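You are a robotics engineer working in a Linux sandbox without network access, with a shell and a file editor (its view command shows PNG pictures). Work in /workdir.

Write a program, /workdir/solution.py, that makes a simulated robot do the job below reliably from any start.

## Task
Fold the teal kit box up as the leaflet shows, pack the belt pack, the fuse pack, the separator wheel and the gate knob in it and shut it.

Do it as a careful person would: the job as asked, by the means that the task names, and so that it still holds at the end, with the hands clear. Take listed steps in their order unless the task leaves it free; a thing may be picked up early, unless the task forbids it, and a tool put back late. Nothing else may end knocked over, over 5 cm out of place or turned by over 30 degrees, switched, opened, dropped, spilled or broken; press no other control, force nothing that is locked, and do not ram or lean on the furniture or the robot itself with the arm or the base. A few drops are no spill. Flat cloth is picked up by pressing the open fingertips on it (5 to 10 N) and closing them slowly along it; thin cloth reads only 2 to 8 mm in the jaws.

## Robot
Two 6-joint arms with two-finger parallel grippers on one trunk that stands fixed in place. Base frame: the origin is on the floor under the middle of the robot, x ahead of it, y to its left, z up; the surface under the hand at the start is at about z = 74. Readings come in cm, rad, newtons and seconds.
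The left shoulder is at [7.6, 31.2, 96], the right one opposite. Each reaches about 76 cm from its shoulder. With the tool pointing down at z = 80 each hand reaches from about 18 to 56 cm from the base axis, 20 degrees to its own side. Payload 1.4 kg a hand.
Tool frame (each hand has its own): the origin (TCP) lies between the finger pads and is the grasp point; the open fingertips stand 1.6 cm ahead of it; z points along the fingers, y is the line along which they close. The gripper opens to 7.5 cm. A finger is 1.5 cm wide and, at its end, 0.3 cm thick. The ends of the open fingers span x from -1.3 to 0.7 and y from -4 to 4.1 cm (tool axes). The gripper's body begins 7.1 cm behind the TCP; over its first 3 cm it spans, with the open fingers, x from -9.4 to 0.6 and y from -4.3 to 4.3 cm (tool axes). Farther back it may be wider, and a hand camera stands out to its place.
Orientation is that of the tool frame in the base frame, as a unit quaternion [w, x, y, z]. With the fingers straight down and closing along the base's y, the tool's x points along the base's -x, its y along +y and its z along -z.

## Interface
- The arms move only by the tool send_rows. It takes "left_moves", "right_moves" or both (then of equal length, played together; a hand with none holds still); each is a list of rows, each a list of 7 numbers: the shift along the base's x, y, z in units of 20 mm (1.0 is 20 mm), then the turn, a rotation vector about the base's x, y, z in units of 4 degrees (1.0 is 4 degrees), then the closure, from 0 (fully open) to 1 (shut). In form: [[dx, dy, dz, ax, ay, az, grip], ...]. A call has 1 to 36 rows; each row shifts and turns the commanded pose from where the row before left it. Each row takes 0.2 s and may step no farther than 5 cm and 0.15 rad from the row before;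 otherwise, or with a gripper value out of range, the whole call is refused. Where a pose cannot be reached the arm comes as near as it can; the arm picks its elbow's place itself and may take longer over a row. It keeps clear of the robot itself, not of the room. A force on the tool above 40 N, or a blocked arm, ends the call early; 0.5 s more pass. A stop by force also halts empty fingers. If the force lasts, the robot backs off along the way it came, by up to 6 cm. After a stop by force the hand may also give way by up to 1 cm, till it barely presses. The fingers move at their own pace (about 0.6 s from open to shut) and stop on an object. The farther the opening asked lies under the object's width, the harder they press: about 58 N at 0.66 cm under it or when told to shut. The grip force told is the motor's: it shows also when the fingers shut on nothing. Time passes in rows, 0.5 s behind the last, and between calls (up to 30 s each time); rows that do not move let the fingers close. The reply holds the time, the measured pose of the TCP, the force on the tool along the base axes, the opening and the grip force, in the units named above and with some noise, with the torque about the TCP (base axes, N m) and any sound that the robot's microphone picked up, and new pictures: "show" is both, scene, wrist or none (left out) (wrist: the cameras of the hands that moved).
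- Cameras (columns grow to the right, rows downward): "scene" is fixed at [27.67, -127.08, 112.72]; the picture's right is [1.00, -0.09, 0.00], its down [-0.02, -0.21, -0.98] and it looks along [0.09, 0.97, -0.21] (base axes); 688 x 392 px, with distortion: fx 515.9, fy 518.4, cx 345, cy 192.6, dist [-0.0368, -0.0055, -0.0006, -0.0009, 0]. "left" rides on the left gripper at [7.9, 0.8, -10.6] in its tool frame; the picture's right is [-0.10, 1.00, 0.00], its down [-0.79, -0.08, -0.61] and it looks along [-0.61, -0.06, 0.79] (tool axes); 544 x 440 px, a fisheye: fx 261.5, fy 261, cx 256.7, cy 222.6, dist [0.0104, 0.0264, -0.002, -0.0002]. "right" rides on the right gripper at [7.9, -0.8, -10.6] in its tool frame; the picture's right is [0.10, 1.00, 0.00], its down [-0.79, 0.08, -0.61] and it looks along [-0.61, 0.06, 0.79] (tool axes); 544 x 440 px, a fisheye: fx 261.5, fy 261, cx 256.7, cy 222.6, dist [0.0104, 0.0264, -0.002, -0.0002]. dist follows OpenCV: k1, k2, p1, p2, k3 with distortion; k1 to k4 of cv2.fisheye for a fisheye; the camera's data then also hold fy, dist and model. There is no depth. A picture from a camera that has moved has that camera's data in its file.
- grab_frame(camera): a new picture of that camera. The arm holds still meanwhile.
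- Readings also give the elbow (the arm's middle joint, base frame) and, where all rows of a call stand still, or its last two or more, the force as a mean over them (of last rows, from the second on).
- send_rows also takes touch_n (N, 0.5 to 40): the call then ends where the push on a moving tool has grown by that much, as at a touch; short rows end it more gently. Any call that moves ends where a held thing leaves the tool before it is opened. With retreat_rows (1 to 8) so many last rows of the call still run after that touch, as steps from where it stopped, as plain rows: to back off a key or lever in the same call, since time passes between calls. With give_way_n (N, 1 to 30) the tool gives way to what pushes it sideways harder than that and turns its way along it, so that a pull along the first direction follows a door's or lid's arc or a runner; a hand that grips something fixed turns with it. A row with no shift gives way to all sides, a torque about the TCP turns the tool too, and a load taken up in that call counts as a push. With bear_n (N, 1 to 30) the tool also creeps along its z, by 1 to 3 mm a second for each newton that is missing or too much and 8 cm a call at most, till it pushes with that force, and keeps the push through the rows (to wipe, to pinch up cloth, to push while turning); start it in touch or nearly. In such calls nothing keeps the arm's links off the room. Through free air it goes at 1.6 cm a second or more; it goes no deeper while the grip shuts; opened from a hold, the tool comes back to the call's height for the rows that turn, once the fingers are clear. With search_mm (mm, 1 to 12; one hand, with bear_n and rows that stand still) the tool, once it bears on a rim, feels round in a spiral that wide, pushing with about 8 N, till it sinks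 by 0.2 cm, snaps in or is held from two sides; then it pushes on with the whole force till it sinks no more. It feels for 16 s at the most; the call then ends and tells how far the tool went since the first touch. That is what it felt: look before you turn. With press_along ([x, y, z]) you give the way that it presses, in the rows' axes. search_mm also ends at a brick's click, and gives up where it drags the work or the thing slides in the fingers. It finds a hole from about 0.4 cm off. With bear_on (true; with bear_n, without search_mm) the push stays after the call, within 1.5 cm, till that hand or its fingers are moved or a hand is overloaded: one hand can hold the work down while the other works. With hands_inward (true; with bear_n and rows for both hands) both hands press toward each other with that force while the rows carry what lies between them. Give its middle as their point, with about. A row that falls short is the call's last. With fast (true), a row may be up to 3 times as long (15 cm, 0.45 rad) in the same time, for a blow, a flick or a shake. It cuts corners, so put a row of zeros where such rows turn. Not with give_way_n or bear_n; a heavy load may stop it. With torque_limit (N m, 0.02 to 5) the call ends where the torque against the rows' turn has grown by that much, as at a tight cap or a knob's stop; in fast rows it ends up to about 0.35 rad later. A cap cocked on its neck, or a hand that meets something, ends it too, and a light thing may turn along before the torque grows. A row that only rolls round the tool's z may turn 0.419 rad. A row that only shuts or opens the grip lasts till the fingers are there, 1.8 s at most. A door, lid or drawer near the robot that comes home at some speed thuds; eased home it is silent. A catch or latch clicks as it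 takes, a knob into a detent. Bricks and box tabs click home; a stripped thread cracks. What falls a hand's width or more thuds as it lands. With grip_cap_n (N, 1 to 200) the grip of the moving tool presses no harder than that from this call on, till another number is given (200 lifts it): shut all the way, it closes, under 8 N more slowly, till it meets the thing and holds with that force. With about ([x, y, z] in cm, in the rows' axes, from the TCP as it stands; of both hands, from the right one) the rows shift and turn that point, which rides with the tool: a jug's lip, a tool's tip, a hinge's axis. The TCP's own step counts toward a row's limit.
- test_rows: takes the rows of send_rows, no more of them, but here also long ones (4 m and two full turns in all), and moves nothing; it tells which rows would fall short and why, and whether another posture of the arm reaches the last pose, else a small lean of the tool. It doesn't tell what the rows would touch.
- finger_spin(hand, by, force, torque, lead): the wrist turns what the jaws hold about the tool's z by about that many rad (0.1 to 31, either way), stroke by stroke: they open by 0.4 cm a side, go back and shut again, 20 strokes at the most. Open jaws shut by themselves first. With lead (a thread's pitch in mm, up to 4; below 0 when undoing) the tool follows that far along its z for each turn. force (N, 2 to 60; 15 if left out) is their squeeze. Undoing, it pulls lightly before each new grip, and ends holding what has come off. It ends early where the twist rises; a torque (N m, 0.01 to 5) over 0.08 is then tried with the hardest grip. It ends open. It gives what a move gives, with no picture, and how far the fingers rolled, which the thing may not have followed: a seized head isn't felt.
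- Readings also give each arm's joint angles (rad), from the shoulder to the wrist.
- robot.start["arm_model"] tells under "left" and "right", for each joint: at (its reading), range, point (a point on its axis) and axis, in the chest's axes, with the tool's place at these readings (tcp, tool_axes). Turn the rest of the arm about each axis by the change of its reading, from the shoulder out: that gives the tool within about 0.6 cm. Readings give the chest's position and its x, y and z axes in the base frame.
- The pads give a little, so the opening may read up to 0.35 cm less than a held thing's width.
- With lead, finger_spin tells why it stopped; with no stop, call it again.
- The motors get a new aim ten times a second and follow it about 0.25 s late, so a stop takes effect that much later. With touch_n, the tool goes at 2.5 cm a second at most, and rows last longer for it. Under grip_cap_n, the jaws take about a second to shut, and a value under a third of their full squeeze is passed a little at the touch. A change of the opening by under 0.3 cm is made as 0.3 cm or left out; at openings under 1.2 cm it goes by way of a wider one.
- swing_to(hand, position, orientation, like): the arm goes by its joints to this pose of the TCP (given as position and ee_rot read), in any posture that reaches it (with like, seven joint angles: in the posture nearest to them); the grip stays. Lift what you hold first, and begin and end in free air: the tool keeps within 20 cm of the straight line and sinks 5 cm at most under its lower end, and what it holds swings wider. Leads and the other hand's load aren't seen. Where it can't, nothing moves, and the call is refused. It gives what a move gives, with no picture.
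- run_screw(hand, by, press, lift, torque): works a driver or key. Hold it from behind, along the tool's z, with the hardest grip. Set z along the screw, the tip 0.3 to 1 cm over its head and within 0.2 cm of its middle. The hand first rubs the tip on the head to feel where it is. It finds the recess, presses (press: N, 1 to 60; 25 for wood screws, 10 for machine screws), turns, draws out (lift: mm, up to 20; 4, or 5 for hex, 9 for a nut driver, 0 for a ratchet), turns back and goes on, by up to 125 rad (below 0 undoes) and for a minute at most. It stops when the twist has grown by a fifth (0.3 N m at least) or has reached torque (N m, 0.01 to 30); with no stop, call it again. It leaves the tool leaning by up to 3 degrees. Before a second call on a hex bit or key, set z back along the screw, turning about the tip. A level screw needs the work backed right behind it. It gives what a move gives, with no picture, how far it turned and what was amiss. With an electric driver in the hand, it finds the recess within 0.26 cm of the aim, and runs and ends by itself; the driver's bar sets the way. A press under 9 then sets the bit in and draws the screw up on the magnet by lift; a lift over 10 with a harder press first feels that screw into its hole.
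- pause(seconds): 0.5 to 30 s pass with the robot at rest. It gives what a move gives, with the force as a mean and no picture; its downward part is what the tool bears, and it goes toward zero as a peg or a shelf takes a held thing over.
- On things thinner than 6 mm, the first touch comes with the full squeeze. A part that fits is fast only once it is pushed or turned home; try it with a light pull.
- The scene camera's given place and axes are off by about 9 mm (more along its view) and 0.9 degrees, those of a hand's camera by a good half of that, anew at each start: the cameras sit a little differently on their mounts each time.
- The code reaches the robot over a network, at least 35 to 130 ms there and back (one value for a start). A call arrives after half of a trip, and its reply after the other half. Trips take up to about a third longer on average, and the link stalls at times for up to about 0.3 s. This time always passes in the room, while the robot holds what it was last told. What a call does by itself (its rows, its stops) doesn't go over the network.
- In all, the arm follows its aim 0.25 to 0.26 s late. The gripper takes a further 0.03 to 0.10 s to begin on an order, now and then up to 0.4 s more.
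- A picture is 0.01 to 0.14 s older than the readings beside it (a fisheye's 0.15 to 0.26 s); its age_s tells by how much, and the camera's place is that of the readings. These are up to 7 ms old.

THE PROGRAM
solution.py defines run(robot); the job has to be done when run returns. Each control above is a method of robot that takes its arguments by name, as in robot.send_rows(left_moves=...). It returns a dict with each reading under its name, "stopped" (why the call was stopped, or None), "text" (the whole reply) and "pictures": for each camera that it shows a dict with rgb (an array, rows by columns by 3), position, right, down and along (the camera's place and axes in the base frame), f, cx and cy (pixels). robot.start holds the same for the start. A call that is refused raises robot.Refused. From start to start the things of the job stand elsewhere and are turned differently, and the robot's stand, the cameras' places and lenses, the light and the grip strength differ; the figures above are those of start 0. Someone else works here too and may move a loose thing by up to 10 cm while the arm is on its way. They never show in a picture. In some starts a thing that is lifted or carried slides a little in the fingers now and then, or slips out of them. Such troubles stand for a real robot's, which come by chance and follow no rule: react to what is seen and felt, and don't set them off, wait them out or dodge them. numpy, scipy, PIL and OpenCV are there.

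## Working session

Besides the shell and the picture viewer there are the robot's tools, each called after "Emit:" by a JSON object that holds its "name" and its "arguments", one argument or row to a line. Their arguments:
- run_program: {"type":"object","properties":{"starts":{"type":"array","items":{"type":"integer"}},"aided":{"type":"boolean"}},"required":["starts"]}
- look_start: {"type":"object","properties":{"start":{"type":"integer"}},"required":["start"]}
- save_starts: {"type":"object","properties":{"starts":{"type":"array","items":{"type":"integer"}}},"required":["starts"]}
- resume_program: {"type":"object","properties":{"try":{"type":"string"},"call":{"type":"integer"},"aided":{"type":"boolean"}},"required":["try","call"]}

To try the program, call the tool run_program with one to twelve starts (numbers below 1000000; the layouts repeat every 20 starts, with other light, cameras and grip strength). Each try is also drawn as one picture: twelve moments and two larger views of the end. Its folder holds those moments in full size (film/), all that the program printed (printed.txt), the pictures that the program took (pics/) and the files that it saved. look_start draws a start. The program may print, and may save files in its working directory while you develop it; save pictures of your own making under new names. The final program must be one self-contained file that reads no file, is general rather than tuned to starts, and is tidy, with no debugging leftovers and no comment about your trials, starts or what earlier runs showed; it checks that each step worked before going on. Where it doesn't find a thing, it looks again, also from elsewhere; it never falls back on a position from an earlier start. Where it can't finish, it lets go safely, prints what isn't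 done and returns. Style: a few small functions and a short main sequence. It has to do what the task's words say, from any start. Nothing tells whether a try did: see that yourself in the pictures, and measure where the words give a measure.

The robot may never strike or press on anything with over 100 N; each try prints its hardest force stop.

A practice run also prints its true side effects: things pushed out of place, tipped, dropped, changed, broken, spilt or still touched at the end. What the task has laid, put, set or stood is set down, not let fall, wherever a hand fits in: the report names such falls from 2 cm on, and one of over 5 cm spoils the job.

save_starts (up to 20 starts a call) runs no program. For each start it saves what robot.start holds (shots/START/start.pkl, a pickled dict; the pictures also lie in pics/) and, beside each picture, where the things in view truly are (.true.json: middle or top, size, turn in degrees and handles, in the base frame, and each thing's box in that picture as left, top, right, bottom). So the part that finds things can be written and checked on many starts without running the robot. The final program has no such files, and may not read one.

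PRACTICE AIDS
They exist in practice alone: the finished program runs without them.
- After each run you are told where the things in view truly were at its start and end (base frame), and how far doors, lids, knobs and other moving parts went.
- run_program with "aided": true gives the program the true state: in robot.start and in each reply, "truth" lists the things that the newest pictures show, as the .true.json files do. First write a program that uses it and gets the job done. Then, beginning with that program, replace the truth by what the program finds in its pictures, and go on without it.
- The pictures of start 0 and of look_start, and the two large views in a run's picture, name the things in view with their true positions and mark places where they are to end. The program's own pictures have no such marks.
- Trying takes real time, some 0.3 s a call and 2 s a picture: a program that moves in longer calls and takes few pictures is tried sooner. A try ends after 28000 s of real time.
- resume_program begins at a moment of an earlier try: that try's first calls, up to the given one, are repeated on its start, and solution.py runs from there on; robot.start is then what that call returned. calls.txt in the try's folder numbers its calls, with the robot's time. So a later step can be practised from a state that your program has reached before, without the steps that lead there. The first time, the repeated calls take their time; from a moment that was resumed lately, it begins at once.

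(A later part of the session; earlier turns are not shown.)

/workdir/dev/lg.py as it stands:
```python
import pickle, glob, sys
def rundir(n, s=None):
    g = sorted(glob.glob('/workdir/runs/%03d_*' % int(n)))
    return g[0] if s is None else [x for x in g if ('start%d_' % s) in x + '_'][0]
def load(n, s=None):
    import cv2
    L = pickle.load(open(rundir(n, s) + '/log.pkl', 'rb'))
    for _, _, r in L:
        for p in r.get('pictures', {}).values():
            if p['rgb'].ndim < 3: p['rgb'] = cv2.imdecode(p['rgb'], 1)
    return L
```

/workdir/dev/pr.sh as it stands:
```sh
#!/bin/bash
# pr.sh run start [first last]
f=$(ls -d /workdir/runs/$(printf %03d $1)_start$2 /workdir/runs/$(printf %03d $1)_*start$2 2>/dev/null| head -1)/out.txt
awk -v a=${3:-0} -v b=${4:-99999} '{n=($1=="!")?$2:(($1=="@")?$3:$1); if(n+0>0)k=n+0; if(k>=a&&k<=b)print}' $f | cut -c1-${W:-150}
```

Emit:
{"name": "resume_program", "arguments": {
  "try": "078_start45",
  "call": 296,
  "aided": true
}}

```text
start 45: the program ran to its end; ended at 693 s after 100 calls; force stops 0; side effects: none; picture: runs/080_start45/film.png
truly, at the start (base frame, cm): teal kit box middle [46.4, -11.5, 74.1], turned 38.0 degrees; belt pack middle [57.7, 38.9, 74.9], turned 67.0 degrees; teal kit box inside top [46.3, -11.4, 74.3], turned 38.0 degrees; fuse pack middle [62.5, 17.1, 74.8], turned 37.0 degrees; separator wheel middle [62.3, -45.1, 74.9], turned 90.0 degrees; gate knob middle [35.8, -42.0, 75.0], turned -61.0 degrees; teal kit box left side middle [36.6, -19.1, 74.1], turned to 0.0 degrees (shut 90.0, open 0.0); teal kit box left front ear middle [43.2, -27.6, 74.1], turned to -0.0 degrees (shut 90.0, open 0.0); teal kit box left back ear middle [30.0, -10.6, 74.1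], turned to 0.0 degrees (shut 90.0, open 0.0); teal kit box front wall middle [53.1, -20.2, 74.1], turned to -0.0 degrees (shut 90.0, open 0.0); teal kit box wall top middle [55.0, -22.6, 74.1], turned to -0.0 degrees (shut 90.0, open 0.0); teal kit box back wall middle [39.7, -2.9, 74.1], turned to -0.0 degrees (shut 90.0, open 0.0); teal kit box inner wall middle [56.9, -25.0, 74.1], turned to -0.0 degrees (shut 90.0, open 0.0); teal kit box left lid wing middle [24.2, -1.3, 74.1], turned to 0.0 degrees (shut 90.0, open 0.0); teal kit box lid flap middle [27.3, 13.2, 74.1], turned to 0.0 degrees (shut 90.0, open 0.0); teal kit box right lid wing middle [42.1, 12.6, 74.1], turned to 0.0 degrees (shut 90.0, open 0.0)
truly, at the end (base frame, cm): teal kit box middle [36.8, -9.0, 74.2], turned 1.0 degrees; belt pack middle [51.2, 37.4, 74.9], turned 66.0 degrees; teal kit box inside top [36.8, -8.8, 74.3], turned 1.0 degrees; fuse pack middle [40.9, 36.3, 74.8], turned 45.0 degrees; separator wheel middle [49.8, -45.5, 74.9], turned 65.0 degrees; gate knob middle [35.8, -42.0, 75.0], turned -61.0 degrees; teal kit box lid flap middle [36.5, 22.3, 74.2], turned to 0.2 degrees (shut 90.0, open 0.0); teal kit box wall top middle [36.9, -16.8, 79.7], turned to 89.0 degrees (shut 90.0, open 0.0); teal kit box front wall middle [36.9, -17.2, 76.9], turned to 89.5 degrees (shut 90.0, open 0.0); teal kit box inner wall middle [36.9, -16.5, 77.0], turned to 90.2 degrees (shut 90.0, open 0.0); teal kit box left front ear middle [30.2, -16.9, 76.9], turned to 89.6 degrees (shut 90.0, open 0.0); teal kit box lid middle [36.6, 12.3, 74.1], turned to 0.0 degrees (shut 90.0, open 0.0); teal kit box left lid wing middle [25.3, 12.6, 74.2], turned to 0.2 degrees (shut 90.0, open 0.0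); teal kit box right lid wing middle [48.0, 12.8, 74.2], turned to 0.2 degrees (shut 90.0, open 0.0); teal kit box left side middle [27.1, -9.1, 76.9], turned to 89.1 degrees (shut 90.0, open 0.0); teal kit box right side middle [46.4, -8.9, 76.9], turned to 91.0 degrees (shut 90.0, open 0.0)
truly, parts that move: teal kit box left side turns from 90 (shut) to 0 (open) degrees: 0 at the start, 0 to 92 on the way, 89.1 at the end; teal kit box left front ear turns from 90 (shut) to 0 (open) degrees: -0 at the start, -0 to 90 on the way, 89.6 at the end; teal kit box left back ear turns from 90 (shut) to 0 (open) degrees: 0 at the start, 0 to 89 on the way, 88.9 at the end; teal kit box front wall turns from 90 (shut) to 0 (open) degrees: -0 at the start, -0.1 to 90.4 on the way, 89.5 at the end; teal kit box wall top turns from 90 (shut) to 0 (open) degrees: -0 at the start, -0.2 to 97.3 on the way, 89 at the end; teal kit box back wall turns from 90 (shut) to 0 (open) degrees: -0 at the start, -0 to 2.7 on the way, 0.1 at the end; teal kit box inner wall turns from 90 (shut) to 0 (open) degrees: -0 at the start, -0 to 109.7 on the way, 90.2 at the end; teal kit box left lid wing turns from 90 (shut) to 0 (open) degrees: 0 at the start, 0 to 0.2 on the way, 0.2 at the end
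DONE
```

```bash
cd /workdir/dev && W=190 ./pr.sh 80 45 336
```

```text
336 low        r (-0.8 -5 1.5) off (0 0.1 0.2) F (-1 -2 6) | nesi=90 ri=97 in=54 (36.8 -9 1 0)
   ! 342 ['stopped in row 2 (right hand): the held thing left the tool; the commanded pose is now the measured one']
344 pinch 0.94 r (-0.7 -7.4 2.6) off (0.1 0 -0.2) F (-1 1 -8) | ri=70 ba=3 in=110 (36.8 -9.2 1 3)
347 stroked 0.86 39.7 r (-0.8 -7.7 1.6) off (0 -0.3 0.4) F (-1 0 26) | ri=74 in=107 (36.9 -9.3 1 0)
   ! 351 ['stopped in row 3 (right hand): the held thing left the tool; the commanded pose is now the measured one']
353 pinch 0.96 r (-0.6 -7.5 2.7) off (0.2 -0.2 -0.1) F (0 -1 -3) | ri=78 in=103 (36.9 -9.4 1 0)
356 stroked 0.86 39.5 r (-1.2 -7.8 1.8) off (-0.4 -0.4 0.6) F (-1 -2 34) |  (36.9 -9.4 1 0)
   ! 360 ['stopped in row 4 (right hand): the held thing left the tool; the commanded pose is now the measured one']
362 pinch 0.86 r (-0.8 -7.6 2.6) off (0 -0.2 -0.2) F (5 2 -7) |  (36.9 -9.5 1 2)
365 stroked 0.88 35.9 r (-1 -7.8 1.7) off (-0.2 -0.4 0.5) F (-3 -2 28) |  (36.8 -9.5 0 0)
368 released   r (-0.6 -6.4 7.8) off (0.2 -0.1 -0.2) F (1 0 -2) |  (36.8 -9.5 0 0)
371 resync     r (-1.3 -21.2 10.9) off (0.1 -0.1 0.1) F (0 1 1)
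373 resync     l (-0.3 38.8 10.9) off (0.2 -0.1 0) F (-4 0 -1)
376 seen     t 658 box (37.2 -9 0.5) true (36.8 -9 1) | fr 90/91 ri 77/81 in 102/90 nesi 89/89 nefrea 90/84 nebaea 89/87 fasi 91/92 fafrea 90/84 fabaea 89/87 | 235/249 197/220 257/279
@ rolled 377
   ! 382 ['heard: click, click']
384 seat 2     r (-5.2 -7.5 5.5) off (-0.2 0.2 -0.1) F (1 2 20) | ri=88 in=91 (36.8 -9 1 0)
389 seat 2     r (4.6 -7.4 5.4) off (-0.4 0.3 -0.2) F (2 2 19) |  (36.8 -9 1 0)
395 seen     t 689 box (37.1 -8.9 0.4) true (36.8 -9 1) | ri 89/80 nefrea 90/83 fafrea 90/83 | 193/201 205/203 260/259
@ front_wall 396
DONE
```

```bash
cd /workdir/dev; ls -la; cat final.py; cat mk.py; wc -l p*.py
```

```text
total 27792
drwxr-xr-x 4 agent agent     4096 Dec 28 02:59 .
drwxr-xr-x 7 agent agent     4096 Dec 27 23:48 ..
-rw-r--r-- 1 agent agent       11 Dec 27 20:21 all.py
-rw-r--r-- 1 agent agent     4806 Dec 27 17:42 base.py
-rw-r--r-- 1 agent agent   336493 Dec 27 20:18 bench53.pkl
-rw-r--r-- 1 agent agent   255789 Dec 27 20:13 cal53.pkl
-rw-r--r-- 1 agent agent  2137256 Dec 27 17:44 calib.pkl
-rw-r--r-- 1 agent agent     1520 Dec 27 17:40 cam.py
-rwxr-xr-x 1 agent agent      243 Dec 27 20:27 dall.sh
-rw-r--r-- 1 agent agent     6657 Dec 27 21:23 dbg.py
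-rwxr-xr-x 1 agent agent     7529 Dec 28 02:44 dry.py
-rw-r--r-- 1 agent agent     1323 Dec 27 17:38 e1.py
-rw-r--r-- 1 agent agent     1017 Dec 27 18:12 e10.py
-rw-r--r-- 1 agent agent     2729 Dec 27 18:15 e11.py
-rw-r--r-- 1 agent agent      532 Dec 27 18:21 e12.py
-rw-r--r-- 1 agent agent      852 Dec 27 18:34 e13.py
-rw-r--r-- 1 agent agent      201 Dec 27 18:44 e14.py
-rw-r--r-- 1 agent agent     1575 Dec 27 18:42 e15.py
-rw-r--r-- 1 agent agent     1978 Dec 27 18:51 e16.py
-rw-r--r-- 1 agent agent     2174 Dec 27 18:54 e17.py
-rw-r--r-- 1 agent agent     2236 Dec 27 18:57 e18.py
-rw-r--r-- 1 agent agent     1718 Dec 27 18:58 e19.py
-rw-r--r-- 1 agent agent     1260 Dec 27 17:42 e2.py
-rw-r--r-- 1 agent agent     1987 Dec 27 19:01 e20.py
-rw-r--r-- 1 agent agent     2224 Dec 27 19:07 e21.py
-rw-r--r-- 1 agent agent     1643 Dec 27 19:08 e22.py
-rw-r--r-- 1 agent agent     3023 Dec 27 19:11 e23.py
-rw-r--r-- 1 agent agent     2142 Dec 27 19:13 e24.py
-rw-r--r-- 1 agent agent     2303 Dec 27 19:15 e25.py
-rw-r--r-- 1 agent agent     2600 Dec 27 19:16 e26.py
-rw-r--r-- 1 agent agent     2362 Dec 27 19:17 e27.py
-rw-r--r-- 1 agent agent      503 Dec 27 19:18 e28.py
-rw-r--r-- 1 agent agent      555 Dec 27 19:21 e29.py
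-rw-r--r-- 1 agent agent      977 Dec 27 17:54 e3.py
-rw-r--r-- 1 agent agent      569 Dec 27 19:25 e30.py
-rw-r--r-- 1 agent agent     1582 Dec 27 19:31 e31.py
-rw-r--r-- 1 agent agent     1485 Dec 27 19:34 e32.py
-rw-r--r-- 1 agent agent     1691 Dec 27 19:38 e33.py
-rw-r--r-- 1 agent agent     3967 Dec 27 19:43 e34.py
-rw-r--r-- 1 agent agent     2427 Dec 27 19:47 e35.py
-rw-r--r-- 1 agent agent     2850 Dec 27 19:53 e36.py
-rw-r--r-- 1 agent agent     2916 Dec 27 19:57 e37.py
-rw-r--r-- 1 agent agent     2348 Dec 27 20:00 e38.py
-rw-r--r-- 1 agent agent      495 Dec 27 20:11 e39.py
-rw-r--r-- 1 agent agent      855 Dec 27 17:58 e4.py
-rw-r--r-- 1 agent agent     1482 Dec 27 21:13 e40.py
-rw-r--r-- 1 agent agent      739 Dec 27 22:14 e41.py
-rw-r--r-- 1 agent agent     1290 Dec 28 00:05 e42.py
-rw-r--r-- 1 agent agent     1696 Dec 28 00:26 e43.py
-rw-r--r-- 1 agent agent     2068 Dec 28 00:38 e44.py
-rw-r--r-- 1 agent agent     2250 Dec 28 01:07 e45.py
-rw-r--r-- 1 agent agent      242 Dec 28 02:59 e46.py
-rw-r--r-- 1 agent agent     1388 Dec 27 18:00 e5.py
-rw-r--r-- 1 agent agent      910 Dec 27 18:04 e6.py
-rw-r--r-- 1 agent agent      671 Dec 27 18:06 e7.py
-rw-r--r-- 1 agent agent     1644 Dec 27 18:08 e8.py
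-rw-r--r-- 1 agent agent     2715 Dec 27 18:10 e9.py
-rw-r--r-- 1 agent agent      235 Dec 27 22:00 ed.py
-rw-r--r-- 1 agent agent     2074 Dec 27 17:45 errmodel.py
-rw-r--r-- 1 agent agent      818 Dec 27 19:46 film.py
-rwxr-xr-x 1 agent agent      888 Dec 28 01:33 final.py
-rw-r--r-- 1 agent agent     4365 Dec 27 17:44 flatfit.py
-rw-r--r-- 1 agent agent      440 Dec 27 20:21 lg.py
-rw-r--r-- 1 agent agent     3786 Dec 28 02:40 lib.py
-rw-r--r-- 1 agent agent      945 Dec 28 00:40 lifts.py
-rw-r--r-- 1 agent agent 25034528 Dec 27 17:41 median.npy
-rwxr-xr-x 1 agent agent      681 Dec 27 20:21 mk.py
-rw-r--r-- 1 agent agent      763 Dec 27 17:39 mont.py
drwxr-xr-x 2 agent agent     4096 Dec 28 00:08 old
-rw-r--r-- 1 agent agent     9226 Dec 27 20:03 old_p2.txt
-rw-r--r-- 1 agent agent     1376 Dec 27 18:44 opt.py
-rw-r--r-- 1 agent agent     3013 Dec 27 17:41 outline.py
-rw-r--r-- 1 agent agent    10658 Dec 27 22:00 p1_geometry.py
-rw-r--r-- 1 agent agent    12000 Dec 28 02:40 p2_belief.py
-rw-r--r-- 1 agent agent    10535 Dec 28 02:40 p3_rig.py
-rw-r--r-- 1 agent agent     7175 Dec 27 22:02 p4_bench.py
-rw-r--r-- 1 agent agent     9736 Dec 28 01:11 p5_things.py
-rw-r--r-- 1 agent agent    19271 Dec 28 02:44 p6_fold.py
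-rw-r--r-- 1 agent agent     9113 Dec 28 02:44 p7_lid.py
-rw-r--r-- 1 agent agent     1710 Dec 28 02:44 p8_main.py
-rwxr-xr-x 1 agent agent      295 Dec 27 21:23 pr.sh
-rw-r--r-- 1 agent agent    52189 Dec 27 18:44 probe.pkl
-rw-r--r-- 1 agent agent      546 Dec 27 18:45 show.py
-rw-r--r-- 1 agent agent     1083 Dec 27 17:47 t1.py
-rw-r--r-- 1 agent agent     1499 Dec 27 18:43 t10.py
-rw-r--r-- 1 agent agent     1107 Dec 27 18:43 t11.py
-rw-r--r-- 1 agent agent      300 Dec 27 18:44 t12.py
-rw-r--r-- 1 agent agent      321 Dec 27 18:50 t13.py
-rw-r--r-- 1 agent agent      689 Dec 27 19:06 t14.py
-rw-r--r-- 1 agent agent      280 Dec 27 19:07 t15.py
-rw-r--r-- 1 agent agent      386 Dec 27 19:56 t16.py
-rw-r--r-- 1 agent agent      291 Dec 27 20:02 t17.py
-rw-r--r-- 1 agent agent     1332 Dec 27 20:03 t18.py
-rw-r--r-- 1 agent agent     1000 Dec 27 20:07 t19.py
-rw-r--r-- 1 agent agent     1162 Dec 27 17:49 t2.py
-rw-r--r-- 1 agent agent      190 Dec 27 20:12 t20.py
-rw-r--r-- 1 agent agent     1300 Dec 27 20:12 t21.py
-rw-r--r-- 1 agent agent     3308 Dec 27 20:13 t22.py
-rw-r--r-- 1 agent agent      850 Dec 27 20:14 t23.py
-rw-r--r-- 1 agent agent     1035 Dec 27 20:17 t24.py
-rw-r--r-- 1 agent agent      392 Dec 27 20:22 t25.py
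-rw-r--r-- 1 agent agent      390 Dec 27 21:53 t26.py
-rw-r--r-- 1 agent agent      977 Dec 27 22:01 t27.py
-rw-r--r-- 1 agent agent      472 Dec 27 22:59 t28.py
-rw-r--r-- 1 agent agent     2266 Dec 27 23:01 t29.py
-rw-r--r-- 1 agent agent      369 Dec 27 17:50 t3.py
-rw-r--r-- 1 agent agent      748 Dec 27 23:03 t30.py
-rw-r--r-- 1 agent agent      504 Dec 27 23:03 t31.py
-rw-r--r-- 1 agent agent      563 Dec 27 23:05 t32.py
-rw-r--r-- 1 agent agent     1450 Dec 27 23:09 t33.py
-rw-r--r-- 1 agent agent      734 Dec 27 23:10 t34.py
-rw-r--r-- 1 agent agent     1224 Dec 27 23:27 t35.py
-rw-r--r-- 1 agent agent     1067 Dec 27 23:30 t36.py
-rw-r--r-- 1 agent agent      422 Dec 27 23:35 t37.py
-rw-r--r-- 1 agent agent     1197 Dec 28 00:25 t38.py
-rw-r--r-- 1 agent agent      349 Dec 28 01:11 t39.py
-rw-r--r-- 1 agent agent      217 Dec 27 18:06 t4.py
-rw-r--r-- 1 agent agent     1647 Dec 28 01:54 t40.py
-rw-r--r-- 1 agent agent      880 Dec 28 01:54 t41.py
-rw-r--r-- 1 agent agent      827 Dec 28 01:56 t42.py
-rw-r--r-- 1 agent agent      870 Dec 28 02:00 t43.py
-rw-r--r-- 1 agent agent      588 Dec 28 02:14 t44.py
-rw-r--r-- 1 agent agent      962 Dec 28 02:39 t45.py
-rw-r--r-- 1 agent agent      639 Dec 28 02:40 t46.py
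-rw-r--r-- 1 agent agent     1620 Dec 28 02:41 t47.py
-rw-r--r-- 1 agent agent      508 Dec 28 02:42 t48.py
-rw-r--r-- 1 agent agent      555 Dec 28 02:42 t49.py
-rw-r--r-- 1 agent agent     1226 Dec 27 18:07 t5.py
-rw-r--r-- 1 agent agent      969 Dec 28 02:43 t50.py
-rw-r--r-- 1 agent agent      503 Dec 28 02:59 t51.py
-rw-r--r-- 1 agent agent     2267 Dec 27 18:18 t6.py
-rw-r--r-- 1 agent agent      747 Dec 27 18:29 t7.py
-rw-r--r-- 1 agent agent     1414 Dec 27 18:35 t8.py
-rw-r--r-- 1 agent agent      948 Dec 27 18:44 t9.py
-rw-r--r-- 1 agent agent      750 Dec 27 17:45 tips.py
-rw-r--r-- 1 agent agent     1569 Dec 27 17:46 tips2.py
-rwxr-xr-x 1 agent agent     1060 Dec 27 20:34 tr.py
drwxr-xr-x 2 agent agent     4096 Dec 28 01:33 v1
-rw-r--r-- 1 agent agent      516 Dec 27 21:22 zoom.py
#!/usr/bin/env python3
"""Builds the tidy solution.py."""
import glob, os, re, subprocess
os.chdir('/workdir/dev')
HEAD = '''"""Folds the teal kit box, packs the four things in it and shuts it.

The hand cameras' pictures are matched against a model of the box. That gives its place and crease angles, and also
what the arms' readings are off by. Each crease is bent past square so that it springs back to about square, is then
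measured, and is worked again if need be.
"""
'''
src = ''.join(open(f).read() for f in sorted(glob.glob('p[0-8]_*.py')))
src = HEAD + ''.join(l for l in src.splitlines(True) if not l.rstrip().endswith('# dbg'))
src = re.sub(r'\n{4,}', '\n\n\n', src)
compile(src, 'solution.py', 'exec')
assert not re.search(r'\b(note|mark|compare|note_things)\(|SEEN\b|dbg|truth|open\(', src)
open('/workdir/solution.py', 'w').write(src)
print(len(src.splitlines()), 'lines')
#!/usr/bin/env python3
"""mk.py experiment.py [run mark]"""
import sys, glob, pickle, os, re
os.chdir('/workdir/dev')
from lg import rundir
src=''.join(open(f).read() for f in sorted(glob.glob('p[0-8]_*.py')))+open('dbg.py').read()+'\n\n'+open(sys.argv[1]).read()
state=None
if len(sys.argv)>2:
    a=sys.argv[2].split(':'); d=rundir(a[0], int(a[1]) if len(a)>1 else None)
    state=pickle.load(open(d+'/marks.pkl','rb'))[sys.argv[3]]; print('resume',os.path.basename(d),state['n'])
import base64,zlib
src+='\nSTATE = '+repr(state and base64.b64encode(zlib.compress(pickle.dumps(state))).decode())+'\n'
compile(src,'solution.py','exec')
open('/workdir/solution.py','w').write(src)
  258 p1_geometry.py
  226 p2_belief.py
  207 p3_rig.py
  131 p4_bench.py
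  208 p5_things.py
  397 p6_fold.py
  184 p7_lid.py
   47 p8_main.py
 1658 total
```

```bash
cd /workdir/dev; cat p1_geometry.py p2_belief.py
```

```text
import contextlib
import itertools
import re

import cv2
import numpy as np
from scipy import ndimage
from scipy.spatial.transform import Rotation

HANDS = ("left", "right")
OTHER = {"left": "right", "right": "left"}
OUTWARD = {"left": 1, "right": -1}  # each hand's own side, along y
TABLE = 74.0  # height of the bench; lengths are in cm and angles in degrees throughout
CARD = 0.15  # half the card's thickness


class Failed(Exception):
    """A step that could not be done."""


class Amiss(Failed):
    """A try that has to be broken off, and may be made again."""


# ---------------------------------------------------------------- poses (4 x 4 matrices)

X, Y, Z = np.eye(3)


def turn(axis, deg, at=(0, 0, 0)):
    """Rotation about the unit vector `axis` through the point `at`."""
    k = np.array([[0, -axis[2], axis[1]], [axis[2], 0, -axis[0]], [-axis[1], axis[0], 0]])
    a = np.radians(deg)
    t = np.eye(4)
    t[:3, :3] += np.sin(a) * k + (1 - np.cos(a)) * k @ k
    t[:3, 3] = at - t[:3, :3] @ at
    return t


def shift(*v):
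    t = np.eye(4)
    t[:3, 3] = np.hstack(v)
    return t


def twist(v):
    """Pose from a shift and a rotation vector."""
    angle = np.linalg.norm(v[3:])
    return shift(v[:3]) @ turn(v[3:] / max(angle, 1e-12), angle)


def frame(position, axes):
    t = shift(position)
    t[:3, :3] = Rotation.from_matrix(np.array(axes, float).T).as_matrix()
    return t


def apply(t, points):
    return np.asarray(points, float) @ t[:3, :3].T + t[:3, 3]


def between(a, b):
    """Shift and rotation vector that lead from pose a to pose b."""
    return np.r_[b[:3, 3] - a[:3, 3], Rotation.from_matrix(b[:3, :3] @ a[:3, :3].T).as_rotvec(degrees=True)]


def moved(a, step):
    b = twist(np.r_[0, 0, 0, step[3:]]) @ a
    b[:3, 3] = a[:3, 3] + step[:3]
    return b


inv = np.linalg.inv


def unit(v):
    return v / np.maximum(np.linalg.norm(v, axis=-1, keepdims=True), 1e-9)


def polar(radius, angle):
    return radius * np.array([np.cos(np.radians(angle)), np.sin(np.radians(angle))])


# ---------------------------------------------------------------- the arms

JOINTS = [0, 1, 3, 4, 5, 6]
# What the readings may be off by: joint zeros, sag per N m, the arm's foot, the camera's mount.
ARM_ERRORS = np.r_[1, 2, 2, 3, 2, 2, 0.1, 0.15, 0.6, 1, 0.8, 0.5, 0.4, 0.4, 0.8, 0.1, 0.55, 0.55, 0.55, 0.6, 0.6, 0.6]
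JOINT_SPRINGS = np.array([5, 5, 5, 0.175, 0.175, 0.175])  # N m for each degree that a joint is off its aim
LINK_MASSES = np.array([1.47, 0.98, 0.47, 0.4, 0.6])


class Arm:
    def __init__(self, start, hand):
        model, chest = start["arm_model"][hand], np.array(start["chest position"])
        self.zero = np.degrees(model["at"])[JOINTS]
        self.limits = np.degrees(model["range"])[JOINTS] + (2, -2)
        self.points = np.array(model["point"])[JOINTS] + chest
        self.axes = unit(np.array(model["axis"])[JOINTS])
        self.tool = frame(model["tcp"] + chest, model["tool_axes"])

    def chain(self, q):
        """Tool pose, joint places and joint axes as the robot reads them at the joint angles q."""
        t, points, axes = np.eye(4), [], []
        for axis, point, change in zip(self.axes, self.points, q - self.zero):
            points.append(apply(t, point))
            axes.append(t[:3, :3] @ axis)
            t = t @ turn(axis, change, point)
        return t @ self.tool, np.array(points), np.array(axes)

    def error(self, q, errors):
        """The transform from the tool's read pose to its true one."""
        tool, points, axes = self.chain(q)
        weights = np.vstack([(points[1:5] + points[2:]) / 2, apply(tool, (-3.5, 0, -9))])
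        torque = [0.098 * LINK_MASSES[j:] @ np.cross(weights[j:] - points[j + 1], -Z) @ axes[j + 1] for j in range(4)]
        true = self.chain(q + errors[:6] + np.r_[0, errors[6:10] * torque, 0])[0]
        foot = shift(self.points[0])
        return foot @ twist(errors[10:16]) @ inv(foot) @ true @ inv(tool)

    def lead(self, q, force):
        """The transform by which the aim has to lead the tool for it to push with this force."""
        tool, points, axes = self.chain(q)
        torque = np.cross(axes, apply(tool, (0, 0, 1.5)) - points) @ force / 100
        return self.chain(q + torque / JOINT_SPRINGS)[0] @ inv(tool)

    def solve(self, pose, q):
        """Joint angles near q for a read pose, and how far they miss it."""
        for _ in range(30):
            tool, points, axes = self.chain(q)
            miss = between(tool, pose) * [1, 1, 1, 0.3, 0.3, 0.3]
            if np.linalg.norm(miss) < 0.02:
                break
            jacobian = np.vstack([np.radians(np.cross(axes, tool[:3, 3] - points).T), 0.3 * axes.T])
            step = np.linalg.solve(jacobian.T @ jacobian + 2e-4 * np.eye(6), jacobian.T @ miss)
            q = np.clip(q + step * min(1, 30 / np.abs(step).max()), *self.limits.T)
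        return q, np.linalg.norm(miss)


# ---------------------------------------------------------------- the box
# Box frame: origin in the middle of the floor, x toward the far side wall, y toward the lid.

def both_halves(half):
    return half + [(-x, y) for x, y in half[::-1]]


def box_panels():
    """Each panel's parent, a point on its crease, the crease's axis and its outline in the flat blank."""
    panels = {
        "floor": (None, None, None, both_halves([(9.65, -8.17), (9.65, 8.17)])),
        "front": ("floor", (0, -8.17, 0), -X, both_halves([(9.65, -13.66), (9.65, -8.17)])),
        "rim": ("front", (0, -13.66, 0), -X, both_halves([(9.4, -14.34), (9.4, -13.66)])),
        "inner": ("rim", (0, -14.34, 0), -X, both_halves([(9.1, -19.6), (9.4, -14.34)])),
        "back": ("floor", (0, 8.17, 0), X, both_halves([(9.6, 8.17), (9.6, 13.66)])),
        "lid": ("back", (0, 13.66, 0), X, both_halves([(9.24, 13.66), (9.24, 28.96)])),
        "flap": ("lid", (0, 28.96, 0), X, both_halves([(8.7, 28.96), (7.5, 33.55)])),
    }
    side = [(9.65, -7.8), (15.15, -7.8), (15.15, 7.8), (9.65, 7.8)]
    ear = [(9.95, 7.8), (14.96, 7.8), (14.96, 11.78), (14, 13.75), (9.95, 13.75)]
    wing = [(9.24, 14.2), (10.6, 14.8), (11.9, 16), (12.96, 17.6), (13.86, 19.5), (13.86, 26.4), (9.24, 28.25)]
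    for name, s in (("near", -1), ("far", 1)):
        panels[name + " side"] = ("floor", (9.65 * s, 0, 0), -s * Y, [(s * x, y) for x, y in side][::s])
        panels[name + " wing"] = ("lid", (9.24 * s, 0, 0), -s * Y, [(s * x, y) for x, y in wing][::s])
        for end, e in (("front", -1), ("back", 1)):
            outline = [(s * x, e * y) for x, y in ear][::s * e]
            panels[f"{name} {end} ear"] = (name + " side", (0, 7.8 * e, 0), e * X, outline)
    return panels


PANELS = box_panels()
CREASES = list(PANELS)[1:]


def panel_poses(angles):
    """For each panel, the transform from the flat blank to the box frame."""
    poses = {"floor": np.eye(4)}
    for name in CREASES:
        parent, at, axis, _ = PANELS[name]
        poses[name] = poses[parent] @ turn(axis, angles.get(name, 0), at)
    return poses


def hanging_on(creases):
    """The panels that these creases move."""
    children = [name for name in CREASES if PANELS[name][0] in creases]
    return [*creases, *hanging_on(children)] if children else list(creases)


def edge_samples():
    """Points along all panel edges, with outward normals, panel numbers and whether the edge is a cut one."""
    rows = []
    for number, (_, _, _, outline) in enumerate(PANELS.values()):
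        for a, b in zip(np.array(outline), np.roll(outline, -1, 0)):
            length, along = np.linalg.norm(b - a), unit(b - a)
            for t in np.arange(0.35, length - 0.25, 0.5):
                p, normal = a + t * along, np.array([along[1], -along[0]])
                joined = any(cv2.pointPolygonTest(np.float32(o[3]), tuple(p + 0.03 * normal), False) > 0
                             for o in PANELS.values())
                rows.append([*p, 0, *normal, 0, number, not joined])
    rows = np.array(rows)
    return rows[:, :3], rows[:, 3:6], rows[:, 6].astype(int), rows[:, 7] > 0


EDGE_POINTS, EDGE_NORMALS, EDGE_PANEL, EDGE_CUT = edge_samples()


def edge_points(angles, inset=0):
    """The points along the panels' edges, in the box frame."""
    poses = np.array(list(panel_poses(angles).values()))[EDGE_PANEL]
    return np.einsum("nij,nj->ni", poses[:, :3, :3], EDGE_POINTS - inset * EDGE_NORMALS) + poses[:, :3, 3]


def first_hit(poses, eye, points):
    """Where the rays from eye through points first meet the card, in units of the way to the points."""
    nearest = np.full(len(points), np.inf)
    for name, pose in poses.items():
        back = inv(pose)
        e, p = apply(back, eye), apply(back, points)
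        t = e[2] / (e[2] - p[:, 2] + 1e-12)
        hit = (e + t[:, None] * (p - e))[:, :2]
        corners = np.array(PANELS[name][3])
        normals = (np.roll(corners, -1, 0) - corners)[:, ::-1] * [1, -1]
        inside = (hit @ normals.T < (corners * normals).sum(1)).all(1) & (t > 0)
        nearest[inside] = np.minimum(nearest, t)[inside]
    return nearest


# ---------------------------------------------------------------- pictures

def project(picture, points):
    """Pixels of points given in the camera's frame."""
    k = picture["dist"]
    r = np.hypot(points[..., 0], points[..., 1]) + 1e-9
    a = np.arctan2(r, points[..., 2])
    if picture["model"] == "fisheye":
        radius = a * np.polyval([k[3], k[2], k[1], k[0], 1], np.minimum(a, 1.6) ** 2)
    else:
        a = np.tan(np.minimum(a, 1.0))
        radius = a * np.polyval([k[4], k[1], k[0], 1], a ** 2)
    return points[..., :2] * (radius / r)[..., None] * [picture["f"], picture["fy"]] + [picture["cx"], picture["cy"]]


def sample(image, pixels):
    return ndimage.map_coordinates(image, [pixels[..., 1], pixels[..., 0]], order=1)


def fingertip_pixels(images):
    """The two open fingertips, from several pictures of one hand camera: only the fingers stay dark in all."""
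    value = cv2.GaussianBlur(np.max([image.max(-1) for image in images], 0).astype(np.float32), (0, 0), 0.6)
    level = (np.percentile(value[240:330, 100:420], 15) + np.percentile(value[120:200, 120:400], 10)) / 2
    dark = cv2.resize(value, None, fx=4, fy=4, interpolation=cv2.INTER_CUBIC) < level
    labels = cv2.connectedComponents(dark[:1200].astype(np.uint8))[1]
    tips = []
    for left in (440, 1160):
        strip = labels[:, left:left + 480]
        rows, columns = np.nonzero(strip == np.bincount(strip[1040:1160].ravel(), minlength=2)[1:].argmax() + 1)
        top = rows < rows.min() + 12
        tips.append([columns[top].mean() + left, rows[top].mean()])
    return (np.array(tips) - 1.5) / 4


# ---------------------------------------------------------------- what is known of arms and box

ARM_PART = {hand: slice(22 * i, 22 * i + 22) for i, hand in enumerate(HANDS)}
BOX_PART, CREASE_PART, PLAY_PART = slice(44, 47), slice(47, 47 + len(CREASES)), slice(-6, None)
PLAY = np.r_[0.08, 0.08, 0.08, 0.2, 0.2, 0.2]  # what a single picture's pose is off by, beyond the arm's errors
WIDE_SEARCH, CLOSE_SEARCH = (40, 28, 20, 14, 9, 6, 4, 3), (20, 13, 8, 5, 3)  # pixels, in turn
SEEN_TIPS = np.array([[0.55, -3.85, 1.35], [0.55, 3.85, 1.35]])  # in the tool frame


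class View:
    """A hand camera's picture with the arm's readings."""

    def __init__(self, hand, picture, readings):
        self.hand, self.picture = hand, picture
        self.q = read_joints(readings, hand)
        self.tool = read_pose(readings, hand)
        self.camera = frame(picture["position"], [picture[axis] for axis in ("right", "down", "along")])
        self.rgb = cv2.GaussianBlur(picture["rgb"].astype(np.float32), (0, 0), 0.6)
        self.chroma, self.value = self.rgb[..., 1] - self.rgb[..., 0], self.rgb.max(-1)
        self.white = np.percentile(self.value[::4, ::4], 90)


def read_joints(readings, hand):
    return np.degrees(readings[hand + "_joint angles"])[JOINTS]


def read_pose(readings, hand):
    return frame(readings[hand + "_position"], Rotation.from_quat(np.roll(readings[hand + "_ee_rot"], -1)).as_matrix().T)


def box_at(x, y, yaw):
    return shift(x, y, TABLE + CARD) @ turn(Z, yaw)


class Belief:
    """A Kalman filter over both arms' errors, the box's place and its crease angles, fed with edges in pictures."""

    def __init__(self, start):
        self.arms = {hand: Arm(start, hand) for hand in HANDS}
        spread = np.r_[ARM_ERRORS, ARM_ERRORS, 3, 3, 5, np.full(len(CREASES), 0.1), PLAY]
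        self.x, self.cov = np.zeros(len(spread)), np.diag(spread ** 2)
        self.x[BOX_PART] = 40, -5, 0
        self.loose = np.zeros(len(CREASES), bool)  # the creases that are neither flat nor locked

    @property
    def place(self):
        return self.x[BOX_PART].copy()

    def box(self, x=None):
        return box_at(*(self.x if x is None else x)[BOX_PART])

    def angles(self, x=None):
        return dict(zip(CREASES, (self.x if x is None else x)[CREASE_PART]))

    def error(self, hand, q, x=None):
        return self.arms[hand].error(q, (self.x if x is None else x)[ARM_PART[hand]])

    def camera(self, view, x=None):
        x = self.x if x is None else x
        return self.error(view.hand, view.q, x) @ view.camera @ twist(x[ARM_PART[view.hand]][16:]) @ twist(x[PLAY_PART])

    def loosen(self, cm, deg):
        """The box may have moved by about so much, and its loose panels by a little."""
        self.cov[BOX_PART, BOX_PART] += np.diag([cm, cm, deg]) ** 2
        self.cov[CREASE_PART, CREASE_PART] += np.diag(self.loose * min(2 * deg, 3)) ** 2

    def expect(self, crease, angle, spread):
        self.reset(CREASE_PART.start + CREASES.index(crease), angle, spread)
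        self.loose[CREASES.index(crease)] = spread > 1

    def reset(self, i, mean, spread):
        self.x[i], self.cov[i], self.cov[:, i] = mean, 0, 0
        self.cov[i, i] = spread ** 2

    def jacobian(self, function, x, indices):
        value = function(x)
        jacobian = np.zeros(value.shape + x.shape)
        for i in indices:
            nudged = x.copy()
            nudged[i] += 1e-3
            jacobian[..., i] = (function(nudged) - value) * 1e3
        return value, jacobian

    def solve(self, x, jacobian, residual, weight):
        """One Gauss-Newton step from x: the new mean and covariance."""
        prior = inv(self.cov)
        cov = inv(prior + jacobian.T @ (jacobian * weight[:, None]))
        return x + cov @ (jacobian.T @ (weight * residual) + prior @ (self.x - x)), cov

    def see_fingertips(self, views):
        """Fixes where the camera sits on its hand."""
        view, part = views[0], ARM_PART[views[0].hand]
        tips = fingertip_pixels([v.picture["rgb"] for v in views]).ravel()
        mount = np.mean([inv(v.tool) @ v.camera for v in views], 0)
        x = self.x
        for _ in range(3):
            pixels, jacobian = self.jacobian(
                lambda s: project(view.picture, apply(inv(mount @ twist(s[part][16:])), SEEN_TIPS)).ravel(),
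                x, range(part.start + 16, part.stop))
            x, cov = self.solve(x, jacobian, tips - pixels, np.full(4, 0.4 ** -2))
        self.x, self.cov = x, cov

    def outline(self, view, x):
        """Where the camera should see teal end: places in the blank, panel numbers, pixels and outward directions."""
        poses = panel_poses(self.angles(x))
        stack = np.array(list(poses.values()))[EDGE_PANEL]
        to_camera = inv(self.camera(view, x)) @ self.box(x)
        eye = inv(to_camera)[:3, 3]
        points = edge_points(self.angles(x))
        normals, faces = np.einsum("nij,nj->ni", stack[:, :3, :3], EDGE_NORMALS), stack[:, :3, 2]
        sight = unit(eye - points)
        outward = np.cross(np.cross(faces, normals), sight)
        outward = unit(outward * np.sign((outward * normals).sum(1))[:, None])
        face = CARD * np.sign((np.where(EDGE_CUT[:, None], sight, outward) * faces).sum(1))[:, None]
        inner, close, outer = (np.isfinite(first_hit(poses, eye, points + d * outward)) for d in (-0.4, 0.15, 0.4))
        shown = EDGE_CUT & (first_hit(poses, eye, points + 0.05 * normals) > 0.998)
        band = 2 * CARD * (sight * normals).sum(1) / np.linalg.norm(eye - points, axis=1) * view.picture["f"]
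        bare = shown & (band > 1.4) & (points[:, 2] > 1)  # the brown cut face shows, wide enough to be told from teal
        own = np.flatnonzero(~close & ~outer & (shown & inner | ~EDGE_CUT) | bare & inner)
        seen = np.r_[own, np.flatnonzero(bare & close & outer)]
        sign = np.where(np.arange(len(seen)) < len(own), 1, -1)[:, None]
        points = points[seen] + sign * (face * faces)[seen]
        pixels = project(view.picture, apply(to_camera, points))
        normals = unit(project(view.picture, apply(to_camera, points + 0.05 * sign * outward[seen])) - pixels)
        return np.c_[EDGE_POINTS[seen] + sign * face[seen] * Z, np.ones(len(seen))], EDGE_PANEL[seen], pixels, normals

    def fit(self, view, widths, ignored=()):
        """Fits the box's outline to a picture, searching so many pixels far in turn. Changes nothing."""
        for i, spread in enumerate(PLAY):
            self.reset(i - 6, 0, spread)
        x, everything = self.x.copy(), np.arange(len(self.x))
        for width in widths:
            flat, panel, pixels, normals = self.outline(view, x)
            offset, found, due = find_edges(view, pixels, normals, width)
            counted = ~np.isin(panel, [list(PANELS).index(name) for name in ignored])
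            found, due = found & counted, due & counted
            flat, panel, normals = flat[found], panel[found], normals[found]
            targets = (pixels[found] * normals).sum(1) + offset[found]

            def places(s):
                return inv(self.camera(view, s)) @ self.box(s) @ np.array(list(panel_poses(self.angles(s)).values()))

            poses, changes = self.jacobian(places, x, np.r_[everything[ARM_PART[view.hand]], everything[44:]])

            def across(p):
                return (project(view.picture, np.einsum("nij,nj->ni", p[panel, :3], flat)) * normals).sum(1)

            now = across(poses)
            jacobian = np.array([(across(poses + 1e-3 * changes[..., i]) - now) * 1e3 for i in everything]).T
            start, scale = x, max(0.7, width / 5)
            for _ in range(4):
                residual = targets - now - jacobian @ (x - start)
                x, cov = self.solve(x, jacobian, residual, 0.5 / (scale ** 2 + residual ** 2))
        return x, cov, int((np.abs(residual) < 1.2).sum()), int(due.sum())

    def see(self, view, widths=CLOSE_SEARCH, ignored=()):
        """Takes in a picture if it shows the box about as expected. Tells whether it does; None if it cannot tell."""
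        fits = []
        for narrower in range(0, len(widths) - 2, 2):  # a wide search may catch on a wrong edge
            fits.append(self.fit(view, widths[narrower:], ignored))
            x, cov, matched, due = max(fits, key=lambda fit: 3 * fit[2] - fit[3])
            if matched > 0.8 * due:
                break
        SEEN.append(f"{matched}/{due}")  # dbg
        if matched > max(25, 0.6 * due):
            self.x, self.cov = x, cov
            return True
        return False if due > 60 else None

    def find(self, view, cm=12, deg=36, ignored=()):
        """As see, for a box that may be this far from where it was."""
        teal, lit = view.chroma / (view.value + 15), view.value > 0.36 * view.white
        evidence = cv2.GaussianBlur(np.float32(teal > 0.15) - np.float32((teal < 0.05) & lit), (0, 0), 2)
        points = edge_points(self.angles(), 0.6)[::5]
        shifts = np.array(list(itertools.product(np.arange(-cm, cm + 1, 1.5), repeat=2)))
        to_camera, before, guesses = inv(self.camera(view)), (self.x.copy(), self.cov.copy()), []
        for turned in range(-deg, deg + 1, 4):
            place = self.place + (0, 0, turned)
            tried = apply(box_at(*place), points) + np.c_[shifts, np.zeros(len(shifts))][:, None]
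            score = sample(evidence, project(view.picture, apply(to_camera, tried))).sum(1)
            guesses.append((score.max(), *(place + (*shifts[score.argmax()], 0))))
        for i, mean, spread in zip(range(BOX_PART.start, BOX_PART.stop), max(guesses)[1:], (6, 6, 10)):
            self.reset(i, mean, spread)
        if max(guesses)[0] > 0.25 * len(points) and self.see(view, WIDE_SEARCH, ignored):
            return True
        self.x, self.cov = before
        return False

    def agreement(self, view, x):
        """How many points of the outline a picture bears out, less half of those it should and does not."""
        offset, found, due = find_edges(view, *self.outline(view, x)[2:], 5)
        near = found * np.exp(-(offset / 3) ** 2)
        return near.sum() - 0.5 * (due * (1 - near)).sum()

    def measure(self, view, questions):
        """Finds the box in a picture and answers questions: some creases, and the angles that they may have.

        Tells whether the picture bears the answers out.
        """
        unsure = hanging_on([crease for creases, _ in questions for crease in creases])
        if not (self.see(view, WIDE_SEARCH, unsure) or self.find(view, ignored=unsure)):
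            return False
        for creases, choices in questions:
            states = np.tile(self.x, (len(choices), 1))
            states[:, [CREASE_PART.start + CREASES.index(crease) for crease in creases]] = choices
            for crease, angle in zip(creases, choices[np.argmax([self.agreement(view, x) for x in states])]):
                self.expect(crease, angle, 6)
        return self.see(view)


def find_edges(view, pixels, normals, width):
    """Along each normal: the offset at which teal ends, whether it was found and whether it was due."""
    steps = np.arange(-width - 3, width + 3.1, 0.5)
    line = pixels[:, None] + normals[:, None] * steps[:, None]
    along = normals[:, None, ::-1] * [1.5, -1.5]
    chroma, value = (sum(sample(image, line + k * along) for k in (-1, 0, 1)) / 3 for image in (view.chroma, view.value))
    teal, lit = chroma / (value + 15), value > 0.36 * view.white
    drop = (chroma[:, 4:-8] - chroma[:, 8:-4]) / view.white
    steps, rows = steps[6:-6], np.arange(len(line))
    score = drop * ((teal[:, :-12] > 0.18) & (np.minimum(teal[:, 8:-4], teal[:, 12:]) < 0.14) & lit[:, 9:-3])
    best = (score * np.exp(-(steps / width) ** 2)).argmax(1).clip(1, len(steps) - 2)
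    a, b, c = (drop[rows, best + i] for i in (-1, 0, 1))
    offset = steps[best] + 0.5 * np.clip(0.5 * (a - c) / np.minimum(a - 2 * b + c, -1e-6), -1, 1)
    return offset, score[rows, best] > 0.05, (lit | (teal > 0.2)).mean(1) > 0.8
```

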